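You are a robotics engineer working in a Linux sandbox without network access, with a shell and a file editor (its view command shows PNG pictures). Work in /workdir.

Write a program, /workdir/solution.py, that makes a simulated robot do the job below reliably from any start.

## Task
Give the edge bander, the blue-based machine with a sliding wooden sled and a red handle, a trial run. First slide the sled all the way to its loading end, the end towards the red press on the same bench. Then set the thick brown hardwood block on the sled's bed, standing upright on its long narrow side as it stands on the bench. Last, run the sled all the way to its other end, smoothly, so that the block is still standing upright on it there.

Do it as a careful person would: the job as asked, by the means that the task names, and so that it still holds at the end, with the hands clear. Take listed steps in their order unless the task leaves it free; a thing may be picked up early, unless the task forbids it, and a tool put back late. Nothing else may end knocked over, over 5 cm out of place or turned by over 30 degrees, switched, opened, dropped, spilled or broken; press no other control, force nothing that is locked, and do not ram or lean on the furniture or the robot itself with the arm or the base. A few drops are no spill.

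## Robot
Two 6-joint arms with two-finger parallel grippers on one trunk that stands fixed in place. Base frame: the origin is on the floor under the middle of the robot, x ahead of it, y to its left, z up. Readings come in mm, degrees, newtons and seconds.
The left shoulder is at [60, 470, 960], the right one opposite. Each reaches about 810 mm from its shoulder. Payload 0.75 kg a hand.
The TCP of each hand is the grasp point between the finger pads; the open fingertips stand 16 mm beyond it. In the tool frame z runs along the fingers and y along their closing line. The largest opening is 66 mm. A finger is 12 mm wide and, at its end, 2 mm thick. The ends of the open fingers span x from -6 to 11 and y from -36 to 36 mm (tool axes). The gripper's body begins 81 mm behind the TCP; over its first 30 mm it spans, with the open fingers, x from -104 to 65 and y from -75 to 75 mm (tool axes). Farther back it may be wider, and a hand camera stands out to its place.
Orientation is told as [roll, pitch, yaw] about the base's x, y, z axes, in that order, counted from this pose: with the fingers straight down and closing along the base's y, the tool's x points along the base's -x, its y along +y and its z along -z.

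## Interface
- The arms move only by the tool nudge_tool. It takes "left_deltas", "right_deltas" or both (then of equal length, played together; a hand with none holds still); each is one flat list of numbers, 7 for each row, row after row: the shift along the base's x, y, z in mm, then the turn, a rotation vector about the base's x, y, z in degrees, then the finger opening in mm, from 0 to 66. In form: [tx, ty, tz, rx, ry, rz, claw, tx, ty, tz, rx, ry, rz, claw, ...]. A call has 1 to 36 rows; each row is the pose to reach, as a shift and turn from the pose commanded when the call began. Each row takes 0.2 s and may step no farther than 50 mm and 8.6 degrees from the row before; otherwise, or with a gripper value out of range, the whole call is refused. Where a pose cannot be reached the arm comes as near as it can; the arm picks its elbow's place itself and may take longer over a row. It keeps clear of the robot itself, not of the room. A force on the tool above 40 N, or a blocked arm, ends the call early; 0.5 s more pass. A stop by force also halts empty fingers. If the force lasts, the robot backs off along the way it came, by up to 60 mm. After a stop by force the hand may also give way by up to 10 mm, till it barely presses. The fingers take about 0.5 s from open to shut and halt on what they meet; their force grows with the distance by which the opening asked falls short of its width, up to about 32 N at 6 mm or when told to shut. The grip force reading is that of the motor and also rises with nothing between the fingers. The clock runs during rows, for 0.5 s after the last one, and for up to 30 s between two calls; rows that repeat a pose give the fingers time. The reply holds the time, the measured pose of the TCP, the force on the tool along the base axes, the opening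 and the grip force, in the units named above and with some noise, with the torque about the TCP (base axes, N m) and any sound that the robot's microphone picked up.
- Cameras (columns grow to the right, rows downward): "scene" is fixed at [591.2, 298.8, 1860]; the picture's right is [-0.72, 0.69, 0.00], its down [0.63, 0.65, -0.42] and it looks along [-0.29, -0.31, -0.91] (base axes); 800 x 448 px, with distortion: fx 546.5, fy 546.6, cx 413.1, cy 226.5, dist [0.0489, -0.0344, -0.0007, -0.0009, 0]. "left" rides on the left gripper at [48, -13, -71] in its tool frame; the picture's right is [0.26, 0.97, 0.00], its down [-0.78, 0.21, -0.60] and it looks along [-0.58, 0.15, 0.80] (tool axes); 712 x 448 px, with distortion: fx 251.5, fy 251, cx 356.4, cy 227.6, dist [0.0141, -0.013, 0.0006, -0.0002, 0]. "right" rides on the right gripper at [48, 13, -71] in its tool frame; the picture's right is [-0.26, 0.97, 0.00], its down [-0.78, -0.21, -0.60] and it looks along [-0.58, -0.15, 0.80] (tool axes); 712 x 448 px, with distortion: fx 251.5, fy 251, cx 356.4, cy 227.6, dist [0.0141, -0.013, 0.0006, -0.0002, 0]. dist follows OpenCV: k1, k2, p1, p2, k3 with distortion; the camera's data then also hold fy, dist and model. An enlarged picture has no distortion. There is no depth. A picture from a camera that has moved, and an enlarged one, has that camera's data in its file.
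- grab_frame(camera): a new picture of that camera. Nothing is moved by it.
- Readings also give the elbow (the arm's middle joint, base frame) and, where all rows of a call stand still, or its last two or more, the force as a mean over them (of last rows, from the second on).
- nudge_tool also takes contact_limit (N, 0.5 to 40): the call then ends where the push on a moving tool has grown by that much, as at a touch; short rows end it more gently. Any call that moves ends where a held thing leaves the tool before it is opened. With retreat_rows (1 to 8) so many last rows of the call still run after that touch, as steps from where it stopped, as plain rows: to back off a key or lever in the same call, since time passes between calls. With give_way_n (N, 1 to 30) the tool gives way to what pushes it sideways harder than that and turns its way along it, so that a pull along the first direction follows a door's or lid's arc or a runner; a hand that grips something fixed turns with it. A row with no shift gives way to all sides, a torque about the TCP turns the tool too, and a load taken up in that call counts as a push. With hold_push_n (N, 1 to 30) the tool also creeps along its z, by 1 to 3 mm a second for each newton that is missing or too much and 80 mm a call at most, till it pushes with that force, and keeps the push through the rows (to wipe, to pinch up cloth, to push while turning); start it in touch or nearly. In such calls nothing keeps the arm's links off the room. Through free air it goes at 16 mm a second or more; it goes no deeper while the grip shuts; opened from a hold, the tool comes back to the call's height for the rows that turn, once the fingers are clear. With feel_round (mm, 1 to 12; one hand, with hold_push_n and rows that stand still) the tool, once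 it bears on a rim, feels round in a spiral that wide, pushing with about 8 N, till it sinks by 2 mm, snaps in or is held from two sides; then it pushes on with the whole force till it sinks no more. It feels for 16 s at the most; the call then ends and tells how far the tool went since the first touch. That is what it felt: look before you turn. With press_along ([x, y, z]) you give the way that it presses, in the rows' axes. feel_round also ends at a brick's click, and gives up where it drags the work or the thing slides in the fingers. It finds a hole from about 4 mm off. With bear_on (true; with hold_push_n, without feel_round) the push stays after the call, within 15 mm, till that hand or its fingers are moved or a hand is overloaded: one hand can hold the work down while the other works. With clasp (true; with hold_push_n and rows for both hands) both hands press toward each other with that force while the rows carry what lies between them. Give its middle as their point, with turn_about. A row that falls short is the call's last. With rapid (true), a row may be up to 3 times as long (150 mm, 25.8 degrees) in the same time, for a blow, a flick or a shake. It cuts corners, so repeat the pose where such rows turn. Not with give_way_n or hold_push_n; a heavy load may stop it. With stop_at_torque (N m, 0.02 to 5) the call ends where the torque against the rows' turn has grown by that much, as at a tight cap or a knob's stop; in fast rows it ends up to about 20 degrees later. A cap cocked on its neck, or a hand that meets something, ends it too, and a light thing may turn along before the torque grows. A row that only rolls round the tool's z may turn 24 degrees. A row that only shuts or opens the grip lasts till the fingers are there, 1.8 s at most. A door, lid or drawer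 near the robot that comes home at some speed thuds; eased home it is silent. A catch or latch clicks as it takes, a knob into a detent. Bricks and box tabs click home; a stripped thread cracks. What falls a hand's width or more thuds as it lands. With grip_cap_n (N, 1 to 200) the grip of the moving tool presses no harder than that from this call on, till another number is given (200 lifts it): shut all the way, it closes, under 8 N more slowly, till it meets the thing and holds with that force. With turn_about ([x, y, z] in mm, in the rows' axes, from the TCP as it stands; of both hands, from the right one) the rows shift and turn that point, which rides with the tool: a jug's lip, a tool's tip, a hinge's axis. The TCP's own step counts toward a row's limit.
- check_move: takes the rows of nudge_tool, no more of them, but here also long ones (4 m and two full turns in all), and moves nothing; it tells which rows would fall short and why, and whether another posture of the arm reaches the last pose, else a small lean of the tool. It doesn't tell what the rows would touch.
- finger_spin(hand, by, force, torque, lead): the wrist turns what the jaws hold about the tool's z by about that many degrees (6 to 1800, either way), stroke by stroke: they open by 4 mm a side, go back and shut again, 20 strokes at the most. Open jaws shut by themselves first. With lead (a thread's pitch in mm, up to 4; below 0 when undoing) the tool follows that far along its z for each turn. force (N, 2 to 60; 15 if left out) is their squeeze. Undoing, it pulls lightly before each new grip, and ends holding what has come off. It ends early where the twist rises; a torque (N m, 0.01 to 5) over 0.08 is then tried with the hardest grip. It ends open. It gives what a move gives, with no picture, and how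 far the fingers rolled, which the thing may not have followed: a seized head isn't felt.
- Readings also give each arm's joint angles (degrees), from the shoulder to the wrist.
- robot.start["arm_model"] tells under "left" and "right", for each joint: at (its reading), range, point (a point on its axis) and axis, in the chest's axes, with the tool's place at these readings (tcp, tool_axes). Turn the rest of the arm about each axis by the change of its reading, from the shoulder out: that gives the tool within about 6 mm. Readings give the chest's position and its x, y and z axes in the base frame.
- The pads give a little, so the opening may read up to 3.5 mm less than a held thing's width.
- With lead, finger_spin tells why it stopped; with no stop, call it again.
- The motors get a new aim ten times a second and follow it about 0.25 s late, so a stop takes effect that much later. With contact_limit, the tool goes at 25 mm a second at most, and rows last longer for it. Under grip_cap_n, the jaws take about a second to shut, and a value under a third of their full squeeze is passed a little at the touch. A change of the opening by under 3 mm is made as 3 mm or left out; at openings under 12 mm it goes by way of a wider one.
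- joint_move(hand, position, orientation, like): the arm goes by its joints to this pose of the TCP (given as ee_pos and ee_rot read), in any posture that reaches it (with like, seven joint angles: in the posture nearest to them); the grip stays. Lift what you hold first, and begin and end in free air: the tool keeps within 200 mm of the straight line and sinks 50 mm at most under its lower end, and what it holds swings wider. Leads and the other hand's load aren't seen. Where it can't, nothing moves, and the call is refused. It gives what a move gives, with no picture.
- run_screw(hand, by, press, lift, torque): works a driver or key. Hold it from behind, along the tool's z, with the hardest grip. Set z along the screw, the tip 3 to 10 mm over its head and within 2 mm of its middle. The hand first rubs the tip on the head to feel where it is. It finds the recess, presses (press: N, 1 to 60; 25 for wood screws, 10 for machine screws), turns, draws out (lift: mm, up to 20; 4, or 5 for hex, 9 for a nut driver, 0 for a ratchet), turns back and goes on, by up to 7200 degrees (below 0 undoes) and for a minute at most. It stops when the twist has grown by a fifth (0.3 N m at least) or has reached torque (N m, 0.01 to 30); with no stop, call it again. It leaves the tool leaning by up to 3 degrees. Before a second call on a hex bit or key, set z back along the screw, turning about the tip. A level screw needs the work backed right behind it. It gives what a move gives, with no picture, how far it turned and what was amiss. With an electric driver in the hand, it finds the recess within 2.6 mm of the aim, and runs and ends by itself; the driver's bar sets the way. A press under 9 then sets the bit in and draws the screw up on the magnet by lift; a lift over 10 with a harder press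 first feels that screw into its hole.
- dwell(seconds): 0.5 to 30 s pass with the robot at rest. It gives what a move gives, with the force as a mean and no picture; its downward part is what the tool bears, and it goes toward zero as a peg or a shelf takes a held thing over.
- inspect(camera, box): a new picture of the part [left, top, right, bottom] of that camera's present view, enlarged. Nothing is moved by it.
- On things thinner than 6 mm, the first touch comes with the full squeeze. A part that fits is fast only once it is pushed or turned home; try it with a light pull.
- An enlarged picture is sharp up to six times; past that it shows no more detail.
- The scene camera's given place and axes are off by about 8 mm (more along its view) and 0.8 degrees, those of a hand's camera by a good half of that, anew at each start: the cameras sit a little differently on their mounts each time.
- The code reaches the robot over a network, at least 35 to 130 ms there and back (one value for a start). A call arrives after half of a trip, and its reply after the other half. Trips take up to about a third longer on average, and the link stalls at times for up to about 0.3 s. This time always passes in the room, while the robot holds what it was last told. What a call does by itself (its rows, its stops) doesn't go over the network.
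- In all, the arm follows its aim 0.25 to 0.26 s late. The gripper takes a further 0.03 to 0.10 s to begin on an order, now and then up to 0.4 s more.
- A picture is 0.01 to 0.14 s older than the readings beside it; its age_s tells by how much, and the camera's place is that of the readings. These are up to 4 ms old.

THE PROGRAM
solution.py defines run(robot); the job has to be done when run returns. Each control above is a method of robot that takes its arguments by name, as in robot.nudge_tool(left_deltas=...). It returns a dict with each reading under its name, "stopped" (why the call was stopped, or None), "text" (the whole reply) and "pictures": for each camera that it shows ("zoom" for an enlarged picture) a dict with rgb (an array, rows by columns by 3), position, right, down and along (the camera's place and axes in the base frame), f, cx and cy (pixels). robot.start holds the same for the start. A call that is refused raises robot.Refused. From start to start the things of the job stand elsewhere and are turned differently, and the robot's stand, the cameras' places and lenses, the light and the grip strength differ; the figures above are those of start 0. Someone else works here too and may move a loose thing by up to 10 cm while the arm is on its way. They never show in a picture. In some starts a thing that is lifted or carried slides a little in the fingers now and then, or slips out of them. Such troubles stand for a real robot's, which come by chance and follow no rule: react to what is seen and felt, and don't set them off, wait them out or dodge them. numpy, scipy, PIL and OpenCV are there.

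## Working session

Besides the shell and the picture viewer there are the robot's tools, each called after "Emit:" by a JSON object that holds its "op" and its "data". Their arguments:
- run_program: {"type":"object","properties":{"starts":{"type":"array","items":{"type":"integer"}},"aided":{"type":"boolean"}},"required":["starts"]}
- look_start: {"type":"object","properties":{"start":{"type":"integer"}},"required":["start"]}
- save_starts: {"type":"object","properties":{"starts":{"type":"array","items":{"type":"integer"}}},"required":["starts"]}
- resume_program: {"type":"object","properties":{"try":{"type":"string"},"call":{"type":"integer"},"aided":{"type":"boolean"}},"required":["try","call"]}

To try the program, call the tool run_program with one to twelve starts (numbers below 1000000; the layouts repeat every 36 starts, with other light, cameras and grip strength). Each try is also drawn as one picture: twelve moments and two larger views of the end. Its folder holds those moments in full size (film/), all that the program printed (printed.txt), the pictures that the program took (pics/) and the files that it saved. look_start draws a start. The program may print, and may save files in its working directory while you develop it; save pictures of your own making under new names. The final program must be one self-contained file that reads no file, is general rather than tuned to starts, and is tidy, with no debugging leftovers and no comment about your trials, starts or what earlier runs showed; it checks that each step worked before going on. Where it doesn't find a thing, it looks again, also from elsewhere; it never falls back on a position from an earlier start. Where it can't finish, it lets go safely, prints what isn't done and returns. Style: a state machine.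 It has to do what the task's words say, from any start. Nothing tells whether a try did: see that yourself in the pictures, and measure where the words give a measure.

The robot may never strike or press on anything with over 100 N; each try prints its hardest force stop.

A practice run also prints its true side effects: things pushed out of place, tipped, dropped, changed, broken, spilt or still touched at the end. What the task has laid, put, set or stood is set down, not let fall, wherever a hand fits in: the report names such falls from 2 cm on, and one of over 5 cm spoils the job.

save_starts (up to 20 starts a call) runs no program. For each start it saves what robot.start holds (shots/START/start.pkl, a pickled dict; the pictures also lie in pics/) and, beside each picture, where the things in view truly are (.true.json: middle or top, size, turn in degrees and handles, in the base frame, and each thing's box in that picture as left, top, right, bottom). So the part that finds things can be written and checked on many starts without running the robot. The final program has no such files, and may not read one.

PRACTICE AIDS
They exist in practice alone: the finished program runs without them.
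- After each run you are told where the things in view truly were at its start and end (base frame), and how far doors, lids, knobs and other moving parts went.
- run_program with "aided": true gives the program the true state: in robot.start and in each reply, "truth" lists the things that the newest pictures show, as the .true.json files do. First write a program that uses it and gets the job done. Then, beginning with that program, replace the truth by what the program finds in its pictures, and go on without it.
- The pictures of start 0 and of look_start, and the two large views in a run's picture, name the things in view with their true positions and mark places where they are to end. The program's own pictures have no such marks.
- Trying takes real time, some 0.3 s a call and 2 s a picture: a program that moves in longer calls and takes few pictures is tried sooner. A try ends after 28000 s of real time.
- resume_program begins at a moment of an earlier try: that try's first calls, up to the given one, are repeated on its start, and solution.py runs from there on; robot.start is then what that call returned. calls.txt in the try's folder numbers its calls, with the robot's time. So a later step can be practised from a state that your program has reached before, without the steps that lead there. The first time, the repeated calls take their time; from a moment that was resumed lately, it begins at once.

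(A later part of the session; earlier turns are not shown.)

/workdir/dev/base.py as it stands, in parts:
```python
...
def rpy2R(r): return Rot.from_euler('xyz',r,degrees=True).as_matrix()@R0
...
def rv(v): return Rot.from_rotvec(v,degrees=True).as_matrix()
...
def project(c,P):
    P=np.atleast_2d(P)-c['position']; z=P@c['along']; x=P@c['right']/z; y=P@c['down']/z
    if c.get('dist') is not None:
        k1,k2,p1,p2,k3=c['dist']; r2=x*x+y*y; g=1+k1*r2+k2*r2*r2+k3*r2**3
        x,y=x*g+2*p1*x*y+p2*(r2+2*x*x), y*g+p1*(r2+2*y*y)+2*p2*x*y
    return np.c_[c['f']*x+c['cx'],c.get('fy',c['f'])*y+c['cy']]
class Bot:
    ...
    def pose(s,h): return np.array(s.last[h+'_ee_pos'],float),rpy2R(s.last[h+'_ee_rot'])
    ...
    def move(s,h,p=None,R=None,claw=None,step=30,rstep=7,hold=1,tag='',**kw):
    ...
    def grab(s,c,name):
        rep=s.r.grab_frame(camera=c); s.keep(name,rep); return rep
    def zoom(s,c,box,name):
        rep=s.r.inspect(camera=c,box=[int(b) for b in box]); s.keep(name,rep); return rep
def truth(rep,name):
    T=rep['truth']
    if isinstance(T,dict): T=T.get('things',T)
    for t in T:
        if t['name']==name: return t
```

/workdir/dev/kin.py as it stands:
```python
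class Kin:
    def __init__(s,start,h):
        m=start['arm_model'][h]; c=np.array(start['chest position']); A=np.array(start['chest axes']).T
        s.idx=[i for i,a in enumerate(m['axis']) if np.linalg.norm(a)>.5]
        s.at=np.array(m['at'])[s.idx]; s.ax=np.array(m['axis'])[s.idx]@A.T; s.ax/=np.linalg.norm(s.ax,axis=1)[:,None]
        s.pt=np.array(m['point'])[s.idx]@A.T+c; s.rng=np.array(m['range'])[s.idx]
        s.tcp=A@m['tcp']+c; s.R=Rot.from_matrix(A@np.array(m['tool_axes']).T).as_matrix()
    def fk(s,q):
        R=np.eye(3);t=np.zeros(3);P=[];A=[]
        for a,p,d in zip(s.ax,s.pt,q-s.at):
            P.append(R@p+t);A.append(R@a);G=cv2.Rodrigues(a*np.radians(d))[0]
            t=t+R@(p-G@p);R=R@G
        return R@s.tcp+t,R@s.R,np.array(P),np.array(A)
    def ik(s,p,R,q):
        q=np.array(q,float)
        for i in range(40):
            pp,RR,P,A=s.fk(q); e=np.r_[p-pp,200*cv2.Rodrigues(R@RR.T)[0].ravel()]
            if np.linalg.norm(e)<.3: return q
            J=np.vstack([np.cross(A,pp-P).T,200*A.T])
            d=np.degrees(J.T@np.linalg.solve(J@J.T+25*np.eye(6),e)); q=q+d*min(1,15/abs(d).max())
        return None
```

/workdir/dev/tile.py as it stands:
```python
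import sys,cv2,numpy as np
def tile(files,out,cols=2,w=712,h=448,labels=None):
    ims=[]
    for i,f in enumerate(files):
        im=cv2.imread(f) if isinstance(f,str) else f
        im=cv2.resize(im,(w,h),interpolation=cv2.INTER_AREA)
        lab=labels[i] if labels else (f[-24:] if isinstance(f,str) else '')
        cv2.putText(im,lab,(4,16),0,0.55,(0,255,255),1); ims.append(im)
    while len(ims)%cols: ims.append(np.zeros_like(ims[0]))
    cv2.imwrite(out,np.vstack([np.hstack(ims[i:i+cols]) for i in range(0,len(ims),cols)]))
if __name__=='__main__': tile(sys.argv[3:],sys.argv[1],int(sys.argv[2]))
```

Emit:
{"op": "run_program", "data": {"starts": [12], "aided": true}}

```text
start 12: the program ran to its end; ended at 64 s after 43 calls; force stops 0; side effects: none; picture: runs/005_start12/film.png
truly, at the start (base frame, mm): bander sled middle [496.0, -127.0, 909.0], slid to 120.0 (shut 0.0, open 280.0); hardwood block middle [325.0, 351.0, 892.0], turned 79.0 degrees; bander sled bed top [524.0, -133.0, 910.0], turned -90.0 degrees; glue roller middle [600.0, -162.0, 936.0], turned to -0.0 degrees (shut 0.0, open 360.0); glue roller arm middle [622.0, -162.0, 967.0], slid to -0.0 (shut 0.0, open 30.0); bander heater switch middle [622.0, -318.0, 955.0], turned to -24.0 degrees (shut -24.0, open 24.0); plywood core middle [494.0, 330.0, 859.0], turned -90.0 degrees; glue heat dial middle [622.0, -395.0, 950.0], turned to -0.0 degrees (shut 0.0, open 120.0)
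truly, at the end (base frame, mm): bander sled middle [496.0, -287.0, 909.0], slid to 280.0 (shut 0.0, open 280.0); hardwood block middle [325.0, 351.0, 892.0], turned 79.0 degrees; bander sled bed top [524.0, -293.0, 910.0], turned -90.0 degrees; bander heater switch middle [622.0, -318.0, 955.0], turned to -24.0 degrees (shut -24.0, open 24.0); glue heat dial middle [622.0, -395.0, 950.0], turned to -0.0 degrees (shut 0.0, open 120.0); press heater switch middle [472.0, 505.0, 915.0], turned to -24.0 degrees (shut -24.0, open 24.0); glue roller middle [600.0, -162.0, 936.0], turned to -0.0 degrees (shut 0.0, open 360.0); teak moulding piece middle [384.0, -620.0, 864.0], turned -90.0 degrees; glue roller arm middle [622.0, -162.0, 967.0], slid to -0.0 (shut 0.0, open 30.0); plywood core middle [494.0, 330.0, 859.0], turned -90.0 degrees; glue brush middle [354.0, 720.0, 858.0], turned -90.0 degrees
truly, parts that move: bander sled slides from 0 (shut) to 280 (open) mm: 120 at the start, -0 to 280 on the way, 280 at the end; glue roller turns from 0 (shut) to 360 (open) degrees: -0 at the start, -0 to -0 on the way, -0 at the end; glue roller arm slides from 0 (shut) to 30 (open) mm: -0 at the start, -0 to -0 on the way, -0 at the end; bander heater switch turns from -24 (shut) to 24 (open) degrees: -24 at the start, -24 to -24 on the way, -24 at the end; glue heat dial turns from 0 (shut) to 120 (open) degrees: -0 at the start, -0 to -0 on the way, -0 at the end; press heater switch turns from -24 (shut) to 24 (open) degrees: -24 at the start, -24 to -24 on the way, -24 at the end
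16.5] err=[-1.6 -5.2  4.5] rerr=[-0.8  1.1  1.7] F=[-15.2, -25.1, 2.5] T=[0.16, -0.17, 0.59] w=10.9 g=24.4 q=[58.8, 35.3, 0.0, 67.3, -17.5, 68.6, -27.9] stop=None
end t=44.2 right p=[391.6 -30.5 916.2] err=[ -1.4 -10.    4.2] rerr=[-1.4  1.4  1.3] F=[-18.1, -33.8, 5.5] T=[0.18, -0.08, 0.55] w=10.9 g=24.2 q=[58.8, 35.9, 0.0, 66.1, -17.5, 69.8, -27.8] stop=None
back t=50.6 right p=[ 392.8 -285.1  915.8] err=[-0.2  5.4  3.8] rerr=[0.1 0.7 2.1] F=[9.7, 13.0, 7.4] T=[-0.52, 0.2, 0.26] w=10.7 g=24.1 q=[34.3, 1.2, 0.0, 119.8, -14.7, 43.5, -48.4] stop=None
end t=51.8 right p=[ 392.5 -290.4  916. ] err=[-0.5  5.1  4. ] rerr=[0.1 0.8 2.1] F=[11.1, 13.8, 6.0] T=[-0.42, 0.22, 0.32] w=10.7 g=24.0 q=[33.5, 0.7, 0.0, 120.3, -14.4, 43.4, -49.4] stop=None
end t=52.9 right p=[ 392.7 -295.5  916. ] err=[-0.3  5.   4. ] rerr=[-0.   0.8  2.1] F=[12.3, 13.1, 6.2] T=[-0.38, 0.18, 0.27] w=10.7 g=23.8 q=[32.8, 0.3, 0.0, 120.9, -14.2, 43.1, -50.2] stop=None
end t=54.1 right p=[ 392.7 -300.7  916.1] err=[-0.3  4.8  4.1] rerr=[-0.   0.9  2. ] F=[11.6, 12.4, 3.1] T=[-0.3, -0.02, 0.31] w=10.7 g=23.6 q=[32.0, -0.1, 0.0, 121.3, -13.9, 43.0, -51.2] stop=None
end t=55.2 right p=[ 392.7 -305.9  916.1] err=[-0.3  4.6  4.1] rerr=[-0.   0.9  2. ] F=[11.8, 12.2, 5.7] T=[-0.45, 0.18, 0.27] w=10.7 g=24.2 q=[31.2, -0.6, 0.0, 121.9, -13.6, 42.7, -52.1] stop=None
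end t=56.4 right p=[ 392.9 -309.3  915.8] err=[-0.1  6.2  3.8] rerr=[0.1 0.9 2.1] F=[8.5, 12.3, 7.7] T=[-0.45, 0.18, 0.24] w=10.7 g=24.2 q=[30.5, -0.9, 0.0, 122.3, -13.2, 42.4, -53.0] stop=None
end t=57.6 right p=[ 392.8 -311.5  916. ] err=[-0.2  9.   4. ] rerr=[0.5 0.8 2.2] F=[10.6, 15.2, 2.9] T=[-0.5, 0.17, 0.18] w=10.7 g=23.8 q=[30.0, -1.3, 0.0, 122.7, -12.7, 42.0, -53.9] stop=None
end t=58.8 right p=[ 392.8 -311.8  916. ] err=[-0.2 13.7  4. ] rerr=[0.9 0.8 2.5] F=[14.5, 22.1, 3.3] T=[-0.51, 0.19, 0.16] w=10.7 g=24.1 q=[29.7, -1.5, 0.0, 123.0, -12.0, 41.5, -54.8] stop=None
end t=59.9 right p=[ 392.5 -312.4  915.9] err=[-0.5 18.1  3.9] rerr=[1.6 0.5 2.8] F=[20.2, 29.5, 1.8] T=[-0.44, 0.25, 0.13] w=10.7 g=23.7 q=[29.3, -1.8, 0.0, 123.5, -11.3, 40.7, -55.8] stop=None
 t=61.7 right p=[ 392.9 -311.6  916.1] err=[-0.1 18.9  4.1] rerr=[1.6 0.3 2.9] F=[3.3, 1.7, 0.2] T=[-0.12, 0.19, -0.03] w=41.6 g=0.1 q=[29.4, -1.8, 0.0, 123.5, -11.3, 40.5, -55.8] stop=None
 t=63.7 right p=[ 362.2 -333.9  979. ] err=[-3.4 -3.4 -8.2] rerr=[1.  1.4 2.7] F=[2.4, 0.2, -9.0] T=[0.09, -0.32, 0.05] w=41.6 g=0.0 q=[28.5, -13.5, 0.0, 122.4, -8.8, 54.2, -60.0] stop=None
```

```bash
cd /workdir/runs/005_start12; grep right printed.txt | cut -c1-165 | head -13; python3 ../../dev/tile.py ../../dev/t.png 2 g1_zoom.png g2_zoom.png h1_right.png h2_right.png h4_right.png load_zoom.png
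```

```text
 t=25.1 right p=[ 352.9 -149.6 1027.1] err=[-1.5  0.4  3.7] rerr=[0.2 1.4 0. ] F=[3.4, 5.5, 6.6] T=[-0.18, 0.3, -0.12] w=66.0 g=0.0 q=[54.4, 6.9, 0.0, 89.6, -15.7, 7
 t=26.6 right p=[ 375.6 -149.5  970.3] err=[-1.   0.5  8. ] rerr=[0.5 1.  0.3] F=[1.4, 3.1, 6.5] T=[-0.19, 0.29, -0.09] w=42.0 g=0.1 q=[51.8, 11.3, 0.0, 94.9, -16.4,
 t=28.6 right p=[ 390.5 -150.3  918.5] err=[-2.5  0.2  6.5] rerr=[0.5 0.9 0.4] F=[1.7, 2.1, 6.6] T=[-0.19, 0.28, -0.09] w=42.0 g=0.0 q=[50.1, 16.2, 0.0, 98.3, -17.6,
 t=30.3 right p=[ 391.4 -151.1  916.8] err=[-1.6 -0.6  4.8] rerr=[-0.1  1.   1.4] F=[-6.0, -6.4, 2.3] T=[0.14, -0.21, 0.36] w=11.1 g=23.5 q=[50.0, 16.4, 0.0, 98.3, -
go t=31.8 right p=[ 391.5 -135.7  916.5] err=[-1.5 -5.2  4.5] rerr=[-0.6  1.2  1.6] F=[-11.6, -16.7, 3.0] T=[0.16, -0.11, 0.42] w=10.9 g=24.0 q=[51.4, 18.8, 0.0, 94.
go t=33.1 right p=[ 391.4 -115.7  916.7] err=[-1.6 -5.2  4.7] rerr=[-0.7  1.2  1.7] F=[-12.5, -17.4, 4.0] T=[0.14, -0.1, 0.39] w=10.9 g=24.1 q=[53.0, 21.5, 0.0, 90.3
go t=34.5 right p=[391.6 -94.9 916.5] err=[-1.4 -4.4  4.5] rerr=[-0.7  1.2  1.7] F=[-12.6, -18.3, 3.0] T=[0.16, -0.11, 0.49] w=10.9 g=23.8 q=[54.6, 24.6, 0.0, 85.4, 
go t=35.9 right p=[391.2 -76.6 916.4] err=[-1.8 -6.1  4.4] rerr=[-0.9  1.2  1.7] F=[-9.4, -17.2, 4.0] T=[-0.25, 0.28, 0.38] w=10.9 g=24.1 q=[55.9, 27.4, 0.0, 80.7, -
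go t=37.2 right p=[391.2 -55.4 916.4] err=[-1.8 -4.9  4.4] rerr=[-0.6  0.9  1.7] F=[-12.1, -21.2, 2.6] T=[-0.07, -0.2, 0.46] w=10.9 g=24.0 q=[57.3, 30.7, 0.0, 75.3, 
end t=38.4 right p=[391.2 -50.6 916.5] err=[-1.8 -5.1  4.5] rerr=[-0.7  1.   1.7] F=[-12.7, -21.2, 1.6] T=[0.08, -0.23, 0.53] w=10.9 g=23.5 q=[57.6, 31.6, 0.0, 73.8,
end t=39.5 right p=[391.5 -45.1 916.3] err=[-1.5 -4.6  4.3] rerr=[-0.7  1.   1.7] F=[-13.2, -21.2, 2.1] T=[-0.02, -0.19, 0.55] w=10.9 g=23.9 q=[58.0, 32.5, 0.0, 72.1
end t=40.7 right p=[391.4 -39.  916.5] err=[-1.6 -3.5  4.5] rerr=[-0.6  0.9  1.8] F=[-13.7, -22.1, 2.7] T=[0.02, -0.19, 0.45] w=10.9 g=23.8 q=[58.3, 33.5, 0.0, 70.4,
end t=41.9 right p=[391.5 -34.9 916.5] err=[-1.5 -4.4  4.5] rerr=[-0.7  1.   1.8] F=[-13.7, -22.0, 1.4] T=[0.1, -0.19, 0.59] w=10.9 g=24.5 q=[58.6, 34.4, 0.0, 68.9, 
```

View /workdir/dev/t.png

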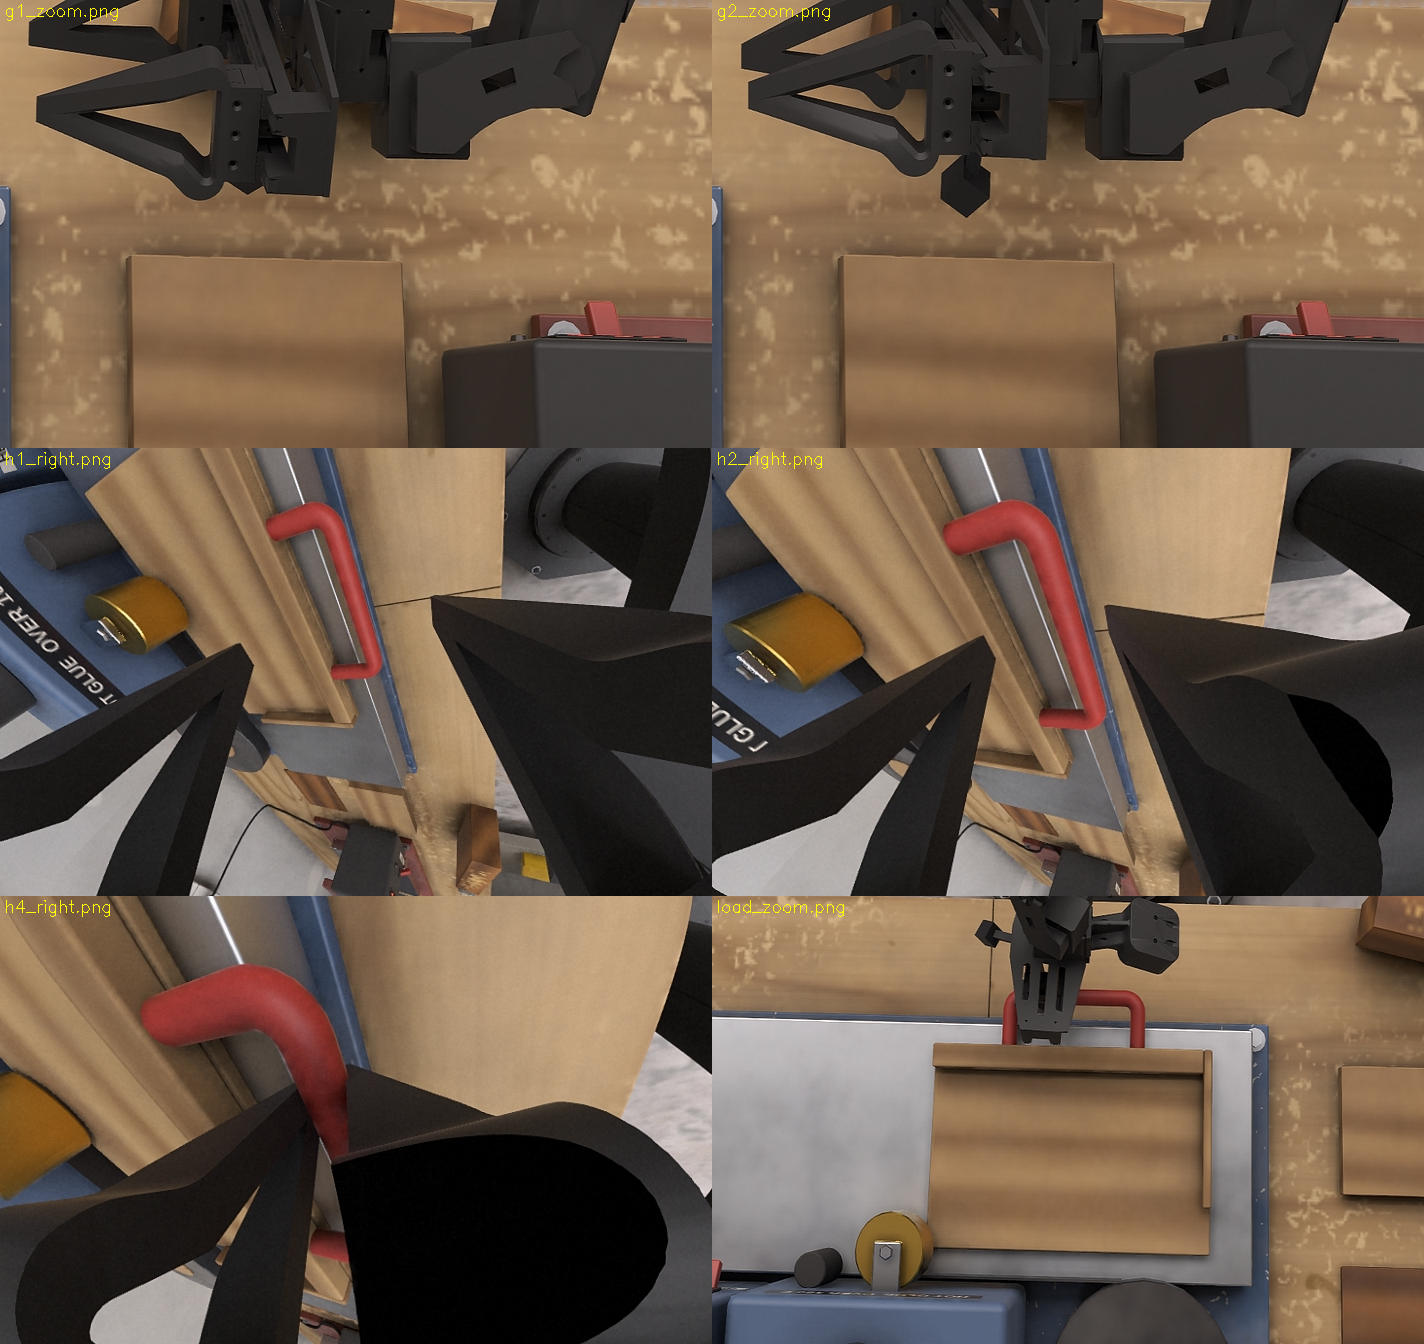

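```bash
cd /workdir; cat > dev/feat.py <<'E'
import pickle,json,numpy as np,cv2,sys
sys.path.insert(0,'dev')
from base import *
rows=[]
def tr(s):
    th={}
    for c in ['scene','left','right']:
        for t in json.load(open(f'shots/{s}/pics/000_{c}.true.json'))['things']: th.setdefault(t['name'],t)
    return th
if __name__=='__main__':
  for s,c in [(0,'scene'),(9,'scene'),(15,'scene'),(16,'scene'),(28,'scene'),(11,'scene'),(0,'left'),(9,'left')]:
    d=pickle.load(open(f'shots/{s}/start.pkl','rb')); p=d['pictures'][c]; b=tr(s)['hardwood block']
    u=project(p,b['centre'])[0].astype(int)
    im=cv2.copyMakeBorder(p['rgb'],200,200,200,200,0); w=110 if c=='scene' else 150
    im=im[u[1]+200-w//2-10:u[1]+200+w//2+10,u[0]+200-w:u[0]+200+w]
    im=cv2.resize(im,(330,195))
    f=np.log(cv2.GaussianBlur(im.astype(np.float32),(0,0),1.5)+4)
    a=f[...,0]-f[...,1]; bb=f[...,0]-f[...,2]
    cm=lambda x,lo,hi: cv2.applyColorMap(np.uint8(np.clip((x-lo)/(hi-lo),0,1)*255),cv2.COLORMAP_TURBO)
    rows.append(np.hstack([im[:,:,::-1],cm(a,0,.8),cm(bb,0,1.6),cm(f[...,1],3,5.5)]))
  cv2.imwrite('dev/t.png',np.vstack(rows))
E
python3 dev/feat.py
```

```text
(no output)
```

View /workdir/dev/t.png

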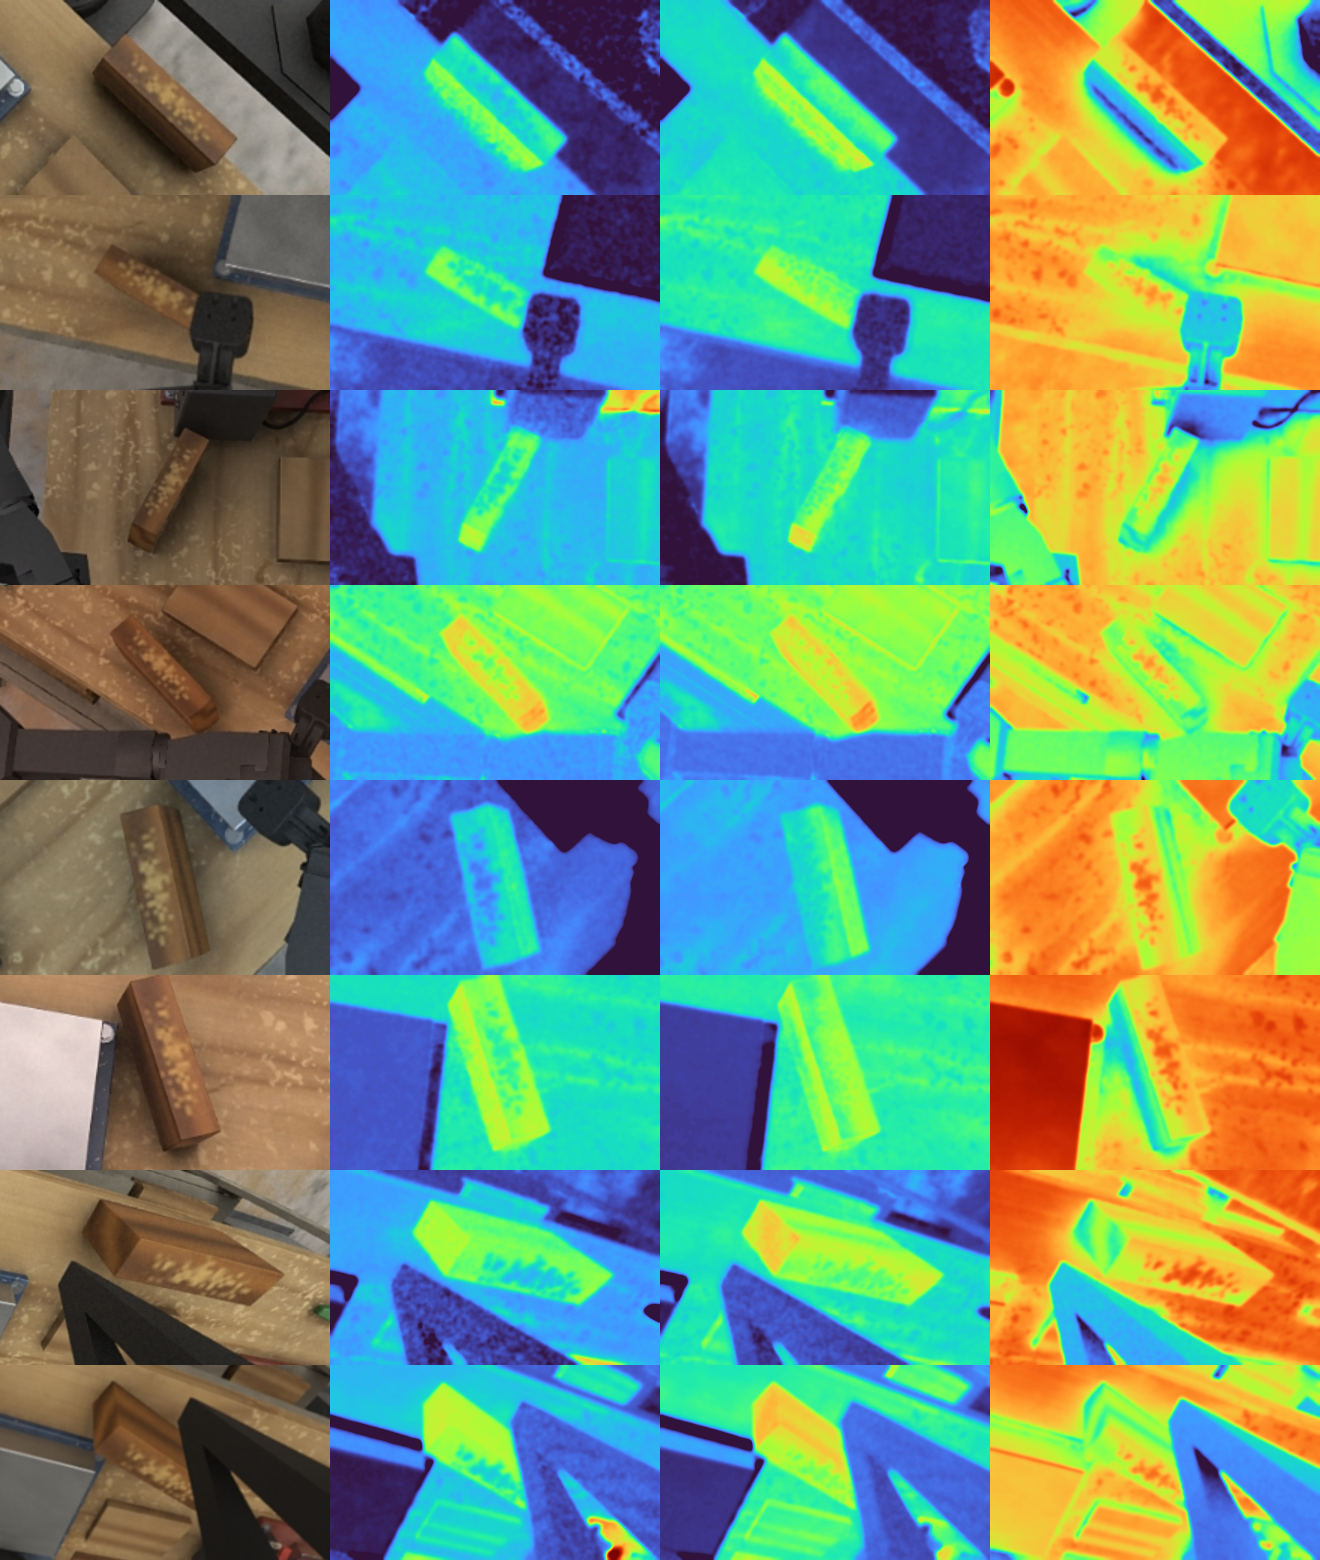

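```bash
cd /workdir; cat > dev/e3.py <<'E'
UP=np.array([0,0,1.])
def lean(a,th):
    t=np.radians(th); z=-a*np.sin(t)-UP*np.cos(t); x=a*np.cos(t)-UP*np.sin(t)
    return np.c_[x,np.cross(z,x),z]
def run(robot):
    b=Bot(robot); K=Kin(robot.start,'left')
    sl=truth(robot.start,'bander sled'); H=np.array(sl['handles'][0])
    sc=robot.start['pictures']['scene']
    def zoom_at(P,name,w=130):
        u=project(sc,P)[0]; x0=np.clip(u[0]-w,0,800-2*w); y0=np.clip(u[1]-w*.56,0,448-2*w*.56)
        return b.zoom('scene',[x0,y0,x0+2*w,y0+w*1.12],name)
    def settle(h,p,tag=''):
        for i in range(3):
            e=p-b.pose(h)[0]
            if np.linalg.norm(e)<2.5: break
            b.move(h,b.cmd[h][0]+e,step=10,tag=tag+'s')
    b.move('left',[230,560,1150],rpy2R([0,0,0]))
    Rg=rv([0,-20,0])@rpy2R([0,0,90]); z=Rg[:,2]
    G=H+[0,-20,4]
    b.move('right',G-z*110,Rg);b.grab('right','h1')
    b.move('right',G-z*45,Rg,claw=42);b.grab('right','h2')
    e=G-z*45-b.pose('right')[0]
    b.move('right',G+e,Rg,step=10)
    b.move('right',claw=0,hold=3)
    b.move('right',b.cmd['right'][0]+[0,131,0],step=8,tag='go')
    b.move('right',claw=42,hold=3)
    b.move('right',b.cmd['right'][0]-z*80,step=15)
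    HL=H+[0,120,0]
    b.move('right',HL+[30,-190,150],rv([0,-10,0])@rpy2R([0,0,65]),claw=66)
    b.grab('right','w0')
    r=b.grab('scene','s1')
    B=truth(r,'hardwood block'); C=np.array(B['centre']); y=np.radians(B['yaw'])
    zoom_at(C,'zb',100)
    T=HL+[132-32,22,36.5]; o=15; d=18; S=np.array([60,470,960.]); Y=np.array([0,1.,0])
    for th in range(10,75,5):
        R=lean(Y,th); W=T+Y*o+UP*(42.5-d+30)-R[:,2]*200
        if np.linalg.norm(W-S)<597: break
    a=np.array([np.cos(y),np.sin(y),0]); a*=np.sign(a@(S-C))
    print('theta',th,'a',a)
    P=C+a*o+UP*(42.5-d); Rb=lean(a,th)
    b.move('left',C+a*40+UP*190,lean(a,0)); b.grab('left','b0')
    b.move('left',P+a*60+UP*120,Rb); b.grab('left','b1')
    b.move('left',P+a*60+UP*70,Rb); r=b.grab('left','b2')
    B2=truth(r,'hardwood block') or B; print(B2)
    if np.linalg.norm(np.array(B2['centre'])-C)>3:
        print('MOVED'); C=np.array(B2['centre']); y=np.radians(B2['yaw']); a=np.array([np.cos(y),np.sin(y),0]); a*=np.sign(a@(S-C)); P=C+a*o+UP*(42.5-d); Rb=lean(a,th)
        b.move('left',P+a*60+UP*70,Rb); r=b.grab('left','b2')
    b.move('left',P+a*40+UP*45,Rb); b.grab('left','b3')
    e=b.cmd['left'][0]-b.pose('left')[0]
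    b.move('left',P+e,Rb,step=10); settle('left',P); b.grab('left','b4')
    b.move('left',claw=0,hold=4); b.grab('left','b5')
    b.move('left',b.cmd['left'][0]+UP*110,step=15,tag='lift'); r=b.grab('left','b6'); print(truth(r,'hardwood block'))
    Q=T+Y*o+UP*(42.5-d); Rp=lean(Y,th)
    b.move('left',Q+Y*120+UP*55,Rp,step=20,rstep=5); r=b.grab('left','b7'); print(truth(r,'hardwood block'))
    b.move('left',Q+UP*45,Rp,step=15); settle('left',Q+UP*35); r=b.grab('right','w1'); print(truth(r,'hardwood block'))
    zoom_at(T,'zh',130)
    for i in range(10):
        r=b.move('left',b.cmd['left'][0]-UP*5,step=3,tag='down')
        if i>=5: r=b.grab('right',f'd{i}'); print(truth(r,'hardwood block'))
    b.move('left',claw=66,hold=3)
    b.move('left',b.cmd['left'][0]+Y*60+UP*70,step=12); b.grab('left','b8')
    b.move('left',[330,430,1120],rpy2R([0,0,0]))
    r=b.grab('right','w2'); print(truth(r,'hardwood block'))
    zoom_at(T,'zp',130)
    G=HL+[0,-20,4]
    b.move('right',G-z*110,Rg);b.grab('right','h3')
    b.move('right',G-z*45,Rg,claw=42);b.grab('right','h4')
    e=G-z*45-b.pose('right')[0]
    b.move('right',G+e,Rg,step=10)
    b.move('right',claw=0,hold=3)
    b.move('right',b.cmd['right'][0]+[0,-293,0],step=9,tag='go')
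    b.move('right',claw=42,hold=3)
    b.move('right',b.cmd['right'][0]-z*110,step=15);b.grab('right','h5')
    b.move('right',HL+[30,-190-280,150],rv([0,-10,0])@rpy2R([0,0,65]),claw=66);b.grab('right','w3')
    zoom_at(T-Y*280,'ze',130)
E
cat dev/base.py dev/kin.py dev/e3.py > solution.py
```

```text
(no output)
```

Emit:
{"op": "run_program", "data": {"starts": [26], "aided": true}}

```text
start 26: the program ran to its end; ended at 100 s after 73 calls; force stops 6, the hardest at 61 N; side effects: none; picture: runs/006_start26/film.png
truly, at the start (base frame, mm): bander sled middle [546.0, -177.0, 909.0], slid to 120.0 (shut 0.0, open 280.0); hardwood block middle [507.0, 290.0, 892.0], turned -61.0 degrees; bander sled bed top [574.0, -183.0, 910.0], turned -90.0 degrees; teak moulding piece middle [434.0, -670.0, 864.0], turned -90.0 degrees
truly, at the end (base frame, mm): bander sled middle [546.0, -337.0, 909.0], slid to 280.0 (shut 0.0, open 280.0); hardwood block middle [568.0, 188.0, 899.0], turned -35.0 degrees; bander sled bed top [574.0, -343.0, 910.0], turned -90.0 degrees; glue heat dial middle [672.0, -445.0, 950.0], turned to -0.0 degrees (shut 0.0, open 120.0); teak moulding piece middle [434.0, -670.0, 864.0], turned -90.0 degrees; bander heater switch middle [672.0, -368.0, 955.0], turned to -24.0 degrees (shut -24.0, open 24.0); glue roller middle [650.0, -212.0, 936.0], turned to -0.0 degrees (shut 0.0, open 360.0); glue roller arm middle [672.0, -212.0, 967.0], slid to -0.0 (shut 0.0, open 30.0); glue brush middle [404.0, 670.0, 858.0], turned -90.0 degrees
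truly, parts that move: bander sled slides from 0 (shut) to 280 (open) mm: 120 at the start, -0 to 280 on the way, 280 at the end; press heater switch turns from -24 (shut) to 24 (open) degrees: -24 at the start, -24 to -24 on the way, -24 at the end; glue roller turns from 0 (shut) to 360 (open) degrees: -0 at the start, -0 to -0 on the way, -0 at the end; glue roller arm slides from 0 (shut) to 30 (open) mm: -0 at the start, -0 to -0 on the way, -0 at the end; bander heater switch turns from -24 (shut) to 24 (open) degrees: -24 at the start, -24 to -24 on the way, -24 at the end; glue heat dial turns from 0 (shut) to 120 (open) degrees: -0 at the start, -0 to -0 on the way, -0 at the end; press platen slides from 0 (shut) to 60 (open) mm: 0 at the start, 0 to 0 on the way, 0 at the end; laminate press wall switch turns from -24 (shut) to 24 (open) degrees: 24 at the start, 24 to 24 on the way, 24 at the end
 [160.0, 40.0, 85.0], 'yaw': -50.0, 'tilt': 31, 'foot_top_z': [858.0, 1016.0]}
 t=68.2 left p=[572.4 175.4 947.6] err=[ -43.3  837.  -222.8] rerr=[ 2.7  7.4 41. ] F=[-2.1, 0.6, -2.7] T=[0.05, -0.2, 0.2] w=65.7 g=0.1 q=[21.7, 25.2, 0.0, 93.7, 69.2, 26.9, -78.8] stop=stopped in row 1 (left hand): the force on the tool passed its limit at 40 N (the readings are from after the stop); the commanded pose is now the measured one
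 t=70.6 left p=[ 571.9  230.9 1009.1] err=[ -43.8  832.5 -231.3] rerr=[ 2.9  8.2 40.7] F=[-1.0, -0.4, -8.8] T=[-0.02, -0.2, 0.34] w=65.7 g=0.0 q=[14.6, 17.6, 0.0, 92.6, 57.9, 37.4, -68.8] stop=None
 t=77.2 left p=[ 342.8 1066.4  930.5] err=[  12.8  636.4 -189.5] rerr=[20.4 -8.9 12.5] F=[-4.3, -9.0, 1.3] T=[0.21, -0.22, -0.05] w=65.7 g=0.1 q=[-63.6, 62.6, 0.0, 13.8, -3.5, 81.6, -51.1] stop=None
{'name': 'hardwood block', 'centre': [568.0, 188.0, 899.0], 'size': [160.0, 40.0, 85.0], 'yaw': -35.0, 'tilt': 6, 'foot_top_z': [850.0, 948.0]}
 t=79.7 right p=[ 402.9  -81.5 1016.6] err=[-1.5 -1.5 -6.8] rerr=[-1.   0.5 -0.4] F=[-11.2, -17.2, -5.4] T=[-0.1, 0.24, -0.11] w=65.7 g=0.0 q=[54.8, 24.8, 0.0, 65.7, -16.8, 79.4, -33.3] stop=None
 t=81.3 right p=[423.6 -76.5 961.5] err=[-3.   3.5 -0.8] rerr=[-0.4  0.1  0.1] F=[1.9, 2.4, 6.6] T=[-0.26, 0.25, -0.05] w=41.9 g=0.0 q=[53.2, 28.8, 0.0, 69.8, -17.1, 70.3, -32.8] stop=None
 t=83.2 right p=[442.7 -80.8 919.1] err=[-2.3  2.7 -1.7] rerr=[-0.3  0.2 -0.2] F=[0.7, 1.7, 5.3] T=[-0.2, 0.26, -0.14] w=41.9 g=0.1 q=[51.1, 32.5, 0.0, 71.8, -17.3, 64.3, -32.8] stop=None
 t=84.9 right p=[442.7 -80.9 918.6] err=[-2.3  2.6 -2.2] rerr=[-0.7 -0.   0.1] F=[-0.9, 0.7, 9.6] T=[-0.14, 0.23, -0.01] w=11.5 g=21.4 q=[51.2, 32.5, 0.0, 71.9, -17.7, 64.3, -32.9] stop=None
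go t=92.3 right p=[ 443.7 -362.3  917.4] err=[-1.3 14.2 -3.4] rerr=[0.3 0.1 1.1] F=[9.0, 15.0, 7.2] T=[-0.24, 0.3, -0.02] w=11.2 g=20.6 q=[18.5, 2.7, 0.0, 117.6, -8.6, 40.9, -67.0] stop=None
 t=94.7 right p=[ 443.9 -362.2  917.6] err=[-1.1 14.3 -3.2] rerr=[0.2 0.  1.2] F=[-0.1, -3.1, 0.0] T=[0.13, -0.12, 0.02] w=42.2 g=0.1 q=[18.6, 2.7, 0.0, 117.6, -8.8, 40.8, -67.0] stop=None
 t=97.1 right p=[ 406.5 -376.4 1009.6] err=[ -0.9   0.1 -14.6] rerr=[-0.9  1.8 -0.2] F=[2.2, -1.4, -9.7] T=[0.06, -0.34, 0.05] w=42.2 g=0.2 q=[18.8, -9.8, 0.0, 112.6, -7.7, 60.4, -68.4] stop=None
 t=99.3 right p=[ 470.9 -525.9 1060.3] err=[-1.1  4.1 -5.7] rerr=[-0.   0.4  0.3] F=[-16.4, 3.0, -8.3] T=[-0.09, -0.33, -0.01] w=66.0 g=0.1 q=[-8.4, 4.3, 0.0, 85.2, 1.4, 81.0, -73.8] stop=None
```

```bash
cd /workdir/runs/006_start26; grep -v "right p" printed.txt | sed -e "s/'name': 'hardwood block', //; s/'size': [^]]*], //; s/ T=[^]]*]//; s/the force on the tool passed its limit/FORCE/" | cut -c1-215 | head -24; python3 ../../dev/tile.py ../../dev/t.png 2 b2_left.png b5_left.png b6_left.png b7_left.png
```

```text
 t=4.4 left p=[ 228.4  561.3 1157.6] err=[-1.6  1.3  7.6] rerr=[-1.2 -0.   0.1] F=[-6.1, -4.5, -11.8] w=66.0 g=0.1 q=[-29.6, -27.9, 0.0, 97.5, 1.1, 111.0, -29.1] stop=None
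theta 60 a [-0.48480962  0.87461971 -0.        ]
 t=29.3 left p=[ 485.9  328.3 1087.2] err=[-1.7  3.3  5.2] rerr=[-1.   1.7  0.4] F=[-21.2, 6.9, -14.2] w=66.0 g=0.1 q=[17.8, 20.6, 0.0, 56.5, 1.5, 104.3, -42.5] stop=None
 t=32.0 left p=[ 472.   356.6 1036.8] err=[1.4 1.  0.3] rerr=[-0.5  1.6 -1.4] F=[14.0, 1.1, 0.3] w=66.0 g=0.1 q=[-6.9, 0.7, 0.0, 113.2, 67.0, 61.9, -100.8] stop=None
 t=33.4 left p=[467.2 355.8 996.6] err=[-3.4  0.2 10.1] rerr=[-0.5  0.3 -1.7] F=[3.0, 1.3, 7.1] w=66.0 g=0.0 q=[-7.0, 3.3, 0.0, 119.0, 72.3, 58.9, -111.4] stop=None
{'centre': [507.0, 290.0, 892.0], 'yaw': -61.0, 'tilt': 0, 'foot_top_z': [850.0, 935.0]}
 t=34.7 left p=[478.3 341.4 971.4] err=[-2.   3.3  9.9] rerr=[-0.6  0.5 -1.2] F=[-1.4, 1.1, 5.8] w=66.0 g=0.0 q=[-4.3, 7.6, 0.0, 119.0, 76.2, 55.4, -115.3] stop=None
 t=37.3 left p=[496.2 302.6 911.1] err=[-5.6  2.8  4.5] rerr=[-0.7  1.2 -1.2] F=[-13.3, 3.1, 3.9] w=66.0 g=0.0 q=[2.1, 18.1, 0.0, 117.9, 86.6, 49.3, -125.3] stop=None
s t=38.3 left p=[498.1 302.3 912.8] err=[-7.2  2.   0.8] rerr=[-0.6  1.7 -1.3] F=[-23.7, 2.3, 1.8] w=66.0 g=0.0 q=[2.2, 18.1, 0.0, 117.2, 85.6, 49.3, -123.7] stop=None
s t=39.3 left p=[497.6 302.5 912.7] err=[-9.3  1.3 -3. ] rerr=[-0.5  2.3 -1.5] F=[-28.2, 3.7, 0.5] w=66.0 g=0.0 q=[2.1, 18.1, 0.0, 116.9, 84.5, 49.5, -122.5] stop=None
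s t=40.3 left p=[497.2 302.6 913.1] err=[-11.8   0.8  -6.4] rerr=[-0.5  2.8 -1.6] F=[-35.8, 4.1, -0.6] w=66.0 g=0.1 q=[2.1, 18.1, 0.0, 116.7, 83.8, 49.7, -121.4] stop=None
 t=42.3 left p=[496.9 302.5 913.3] err=[-12.1   0.7  -6.2] rerr=[-0.5  3.1 -1.6] F=[-35.1, 4.4, 1.0] w=40.6 g=20.1 q=[2.1, 18.0, 0.0, 116.6, 83.3, 49.8, -120.8] stop=None
lift t=44.5 left p=[490.2 300.1 943.9] err=[-18.8  -1.7 -85.6] rerr=[-0.7 12.7 -0.8] F=[-0.7, 2.0, 2.8] w=39.7 g=18.1 q=[2.5, 14.2, 0.0, 112.3, 70.7, 53.2, -98.7] stop=stopped in row 8 (left hand): FORCE at 40 N (th
{'centre': [493.0, 285.0, 919.0], 'yaw': -59.0, 'tilt': 16, 'foot_top_z': [863.0, 975.0]}
 t=45.8 left p=[490.9 297.  946.1] err=[-51.1 200.  -85.9] rerr=[ 2.6 15.5 29.4] F=[-7.9, 4.0, 4.6] w=39.7 g=19.3 q=[3.0, 14.2, 0.0, 111.4, 69.3, 53.3, -93.8] stop=stopped in row 3 (left hand): FORCE at 61 N (the re
{'centre': [493.0, 282.0, 921.0], 'yaw': -59.0, 'tilt': 18, 'foot_top_z': [863.0, 978.0]}
 t=48.5 left p=[499.6 195.9 940.3] err=[-42.4 218.9 -81.7] rerr=[ 2.6 12.4 30.2] F=[-13.8, 19.3, 7.1] w=40.0 g=19.0 q=[18.2, 18.1, 0.0, 106.9, 75.4, 39.6, -91.1] stop=None
s t=49.8 left p=[512.5 193.2 937. ] err=[ -71.9  435.1 -156.7] rerr=[ 3.4 12.3 32.3] F=[10.9, -2.4, -1.7] w=40.0 g=19.2 q=[18.8, 19.6, 0.0, 104.5, 73.5, 37.4, -87.8] stop=stopped in row 4 (left hand): FORCE at 40 N 
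s t=51.9 left p=[540.2 180.5 960.3] err=[ -73.7  638.6 -208.4] rerr=[ 3.2 10.8 36.1] F=[9.8, -3.8, 2.8] w=39.7 g=18.9 q=[20.5, 20.8, 0.0, 97.5, 67.0, 34.1, -77.4] stop=stopped in row 8 (left hand): FORCE at 40 N (th
s t=54.1 left p=[567.4 167.3 971.3] err=[ -48.3  828.9 -249.1] rerr=[ 4.9  8.6 39.9] F=[11.7, -3.6, -0.3] w=40.0 g=19.0 q=[22.7, 23.5, 0.0, 90.0, 55.6, 30.4, -64.2] stop=stopped in row 9 (left hand): FORCE at 40 N (
{'centre': [554.0, 175.0, 943.0], 'yaw': -51.0, 'tilt': 35, 'foot_top_z': [861.0, 1025.0]}
down t=55.6 left p=[566.4 168.4 968.8] err=[ -49.3  830.  -246.6] rerr=[ 4.8  8.7 39.8] F=[10.8, -1.8, 2.3] w=39.7 g=19.1 q=[22.6, 23.5, 0.0, 90.6, 56.9, 30.3, -65.7] stop=None
down t=56.9 left p=[566.  168.6 967.5] err=[ -49.7  830.2 -242.9] rerr=[ 4.4  8.5 39.7] F=[9.4, -1.2, 3.3] w=39.7 g=18.6 q=[22.5, 23.4, 0.0, 91.1, 58.2, 29.9, -67.1] stop=None
down t=58.1 left p=[566.4 168.6 967.4] err=[ -49.3  830.2 -238. ] rerr=[ 4.1  8.2 39.8] F=[5.1, 1.9, 5.6] w=39.7 g=18.1 q=[22.5, 23.4, 0.0, 91.3, 59.3, 29.6, -68.2] stop=None
```

View /workdir/dev/t.png

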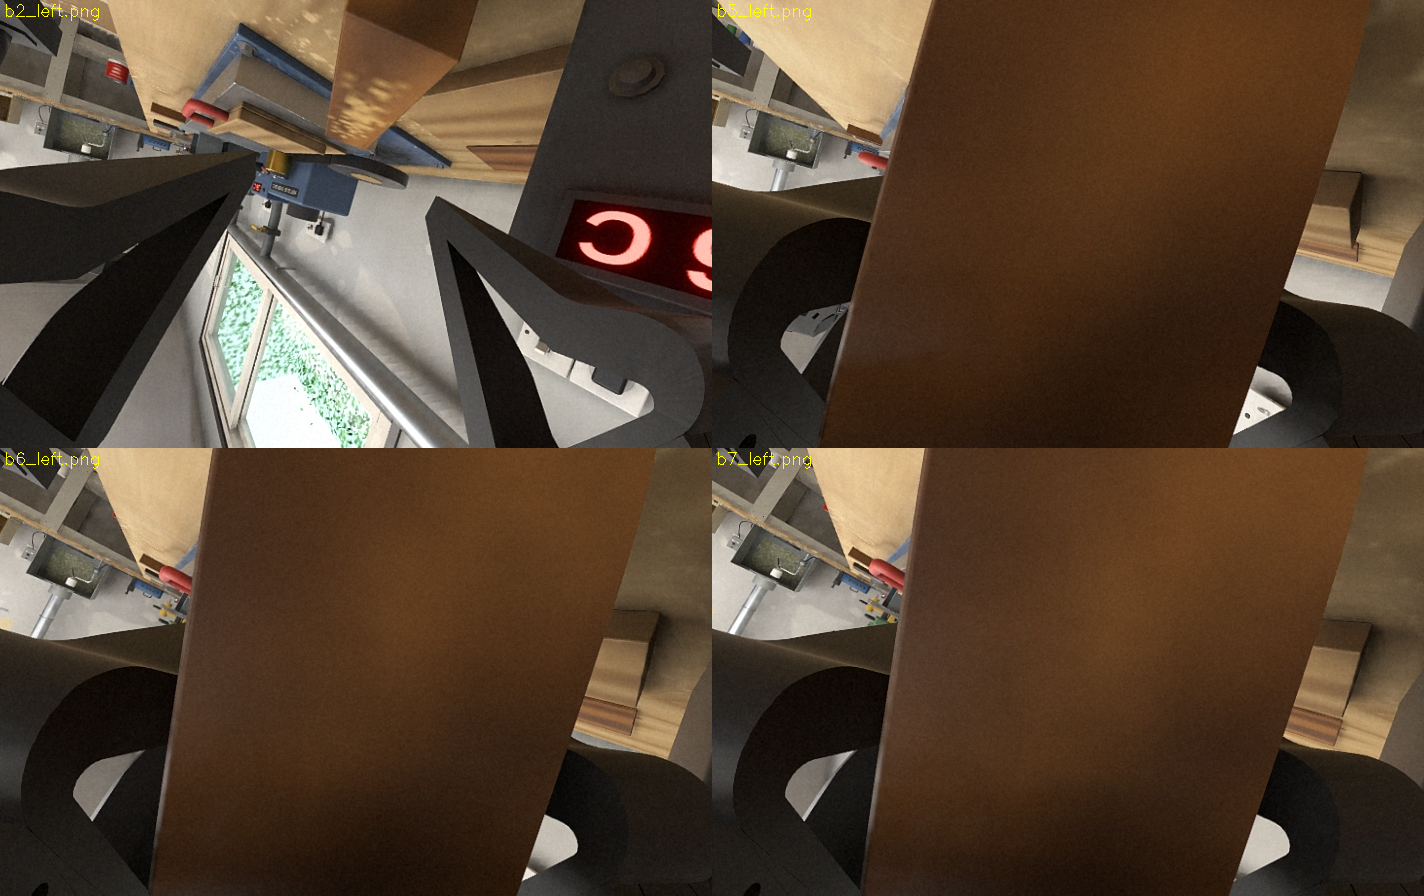

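```bash
cd /workdir/runs/006_start26; ls film; python3 -c "
import cv2,glob
for f in sorted(glob.glob('film/*')): print(f,cv2.imread(f).shape)" | head -3; python3 ../../dev/tile.py ../../dev/t.png 2 $(ls film/* | sed -n '5,6p') zb_zoom.png w0_right.png
```

```text
00_0s.png
01_15s.png
02_21s.png
03_32s.png
04_37s.png
05_48s.png
06_54s.png
07_64s.png
08_71s.png
09_83s.png
10_92s.png
11_100s.png
film/00_0s.png (400, 640, 3)
film/01_15s.png (400, 640, 3)
film/02_21s.png (400, 640, 3)
```

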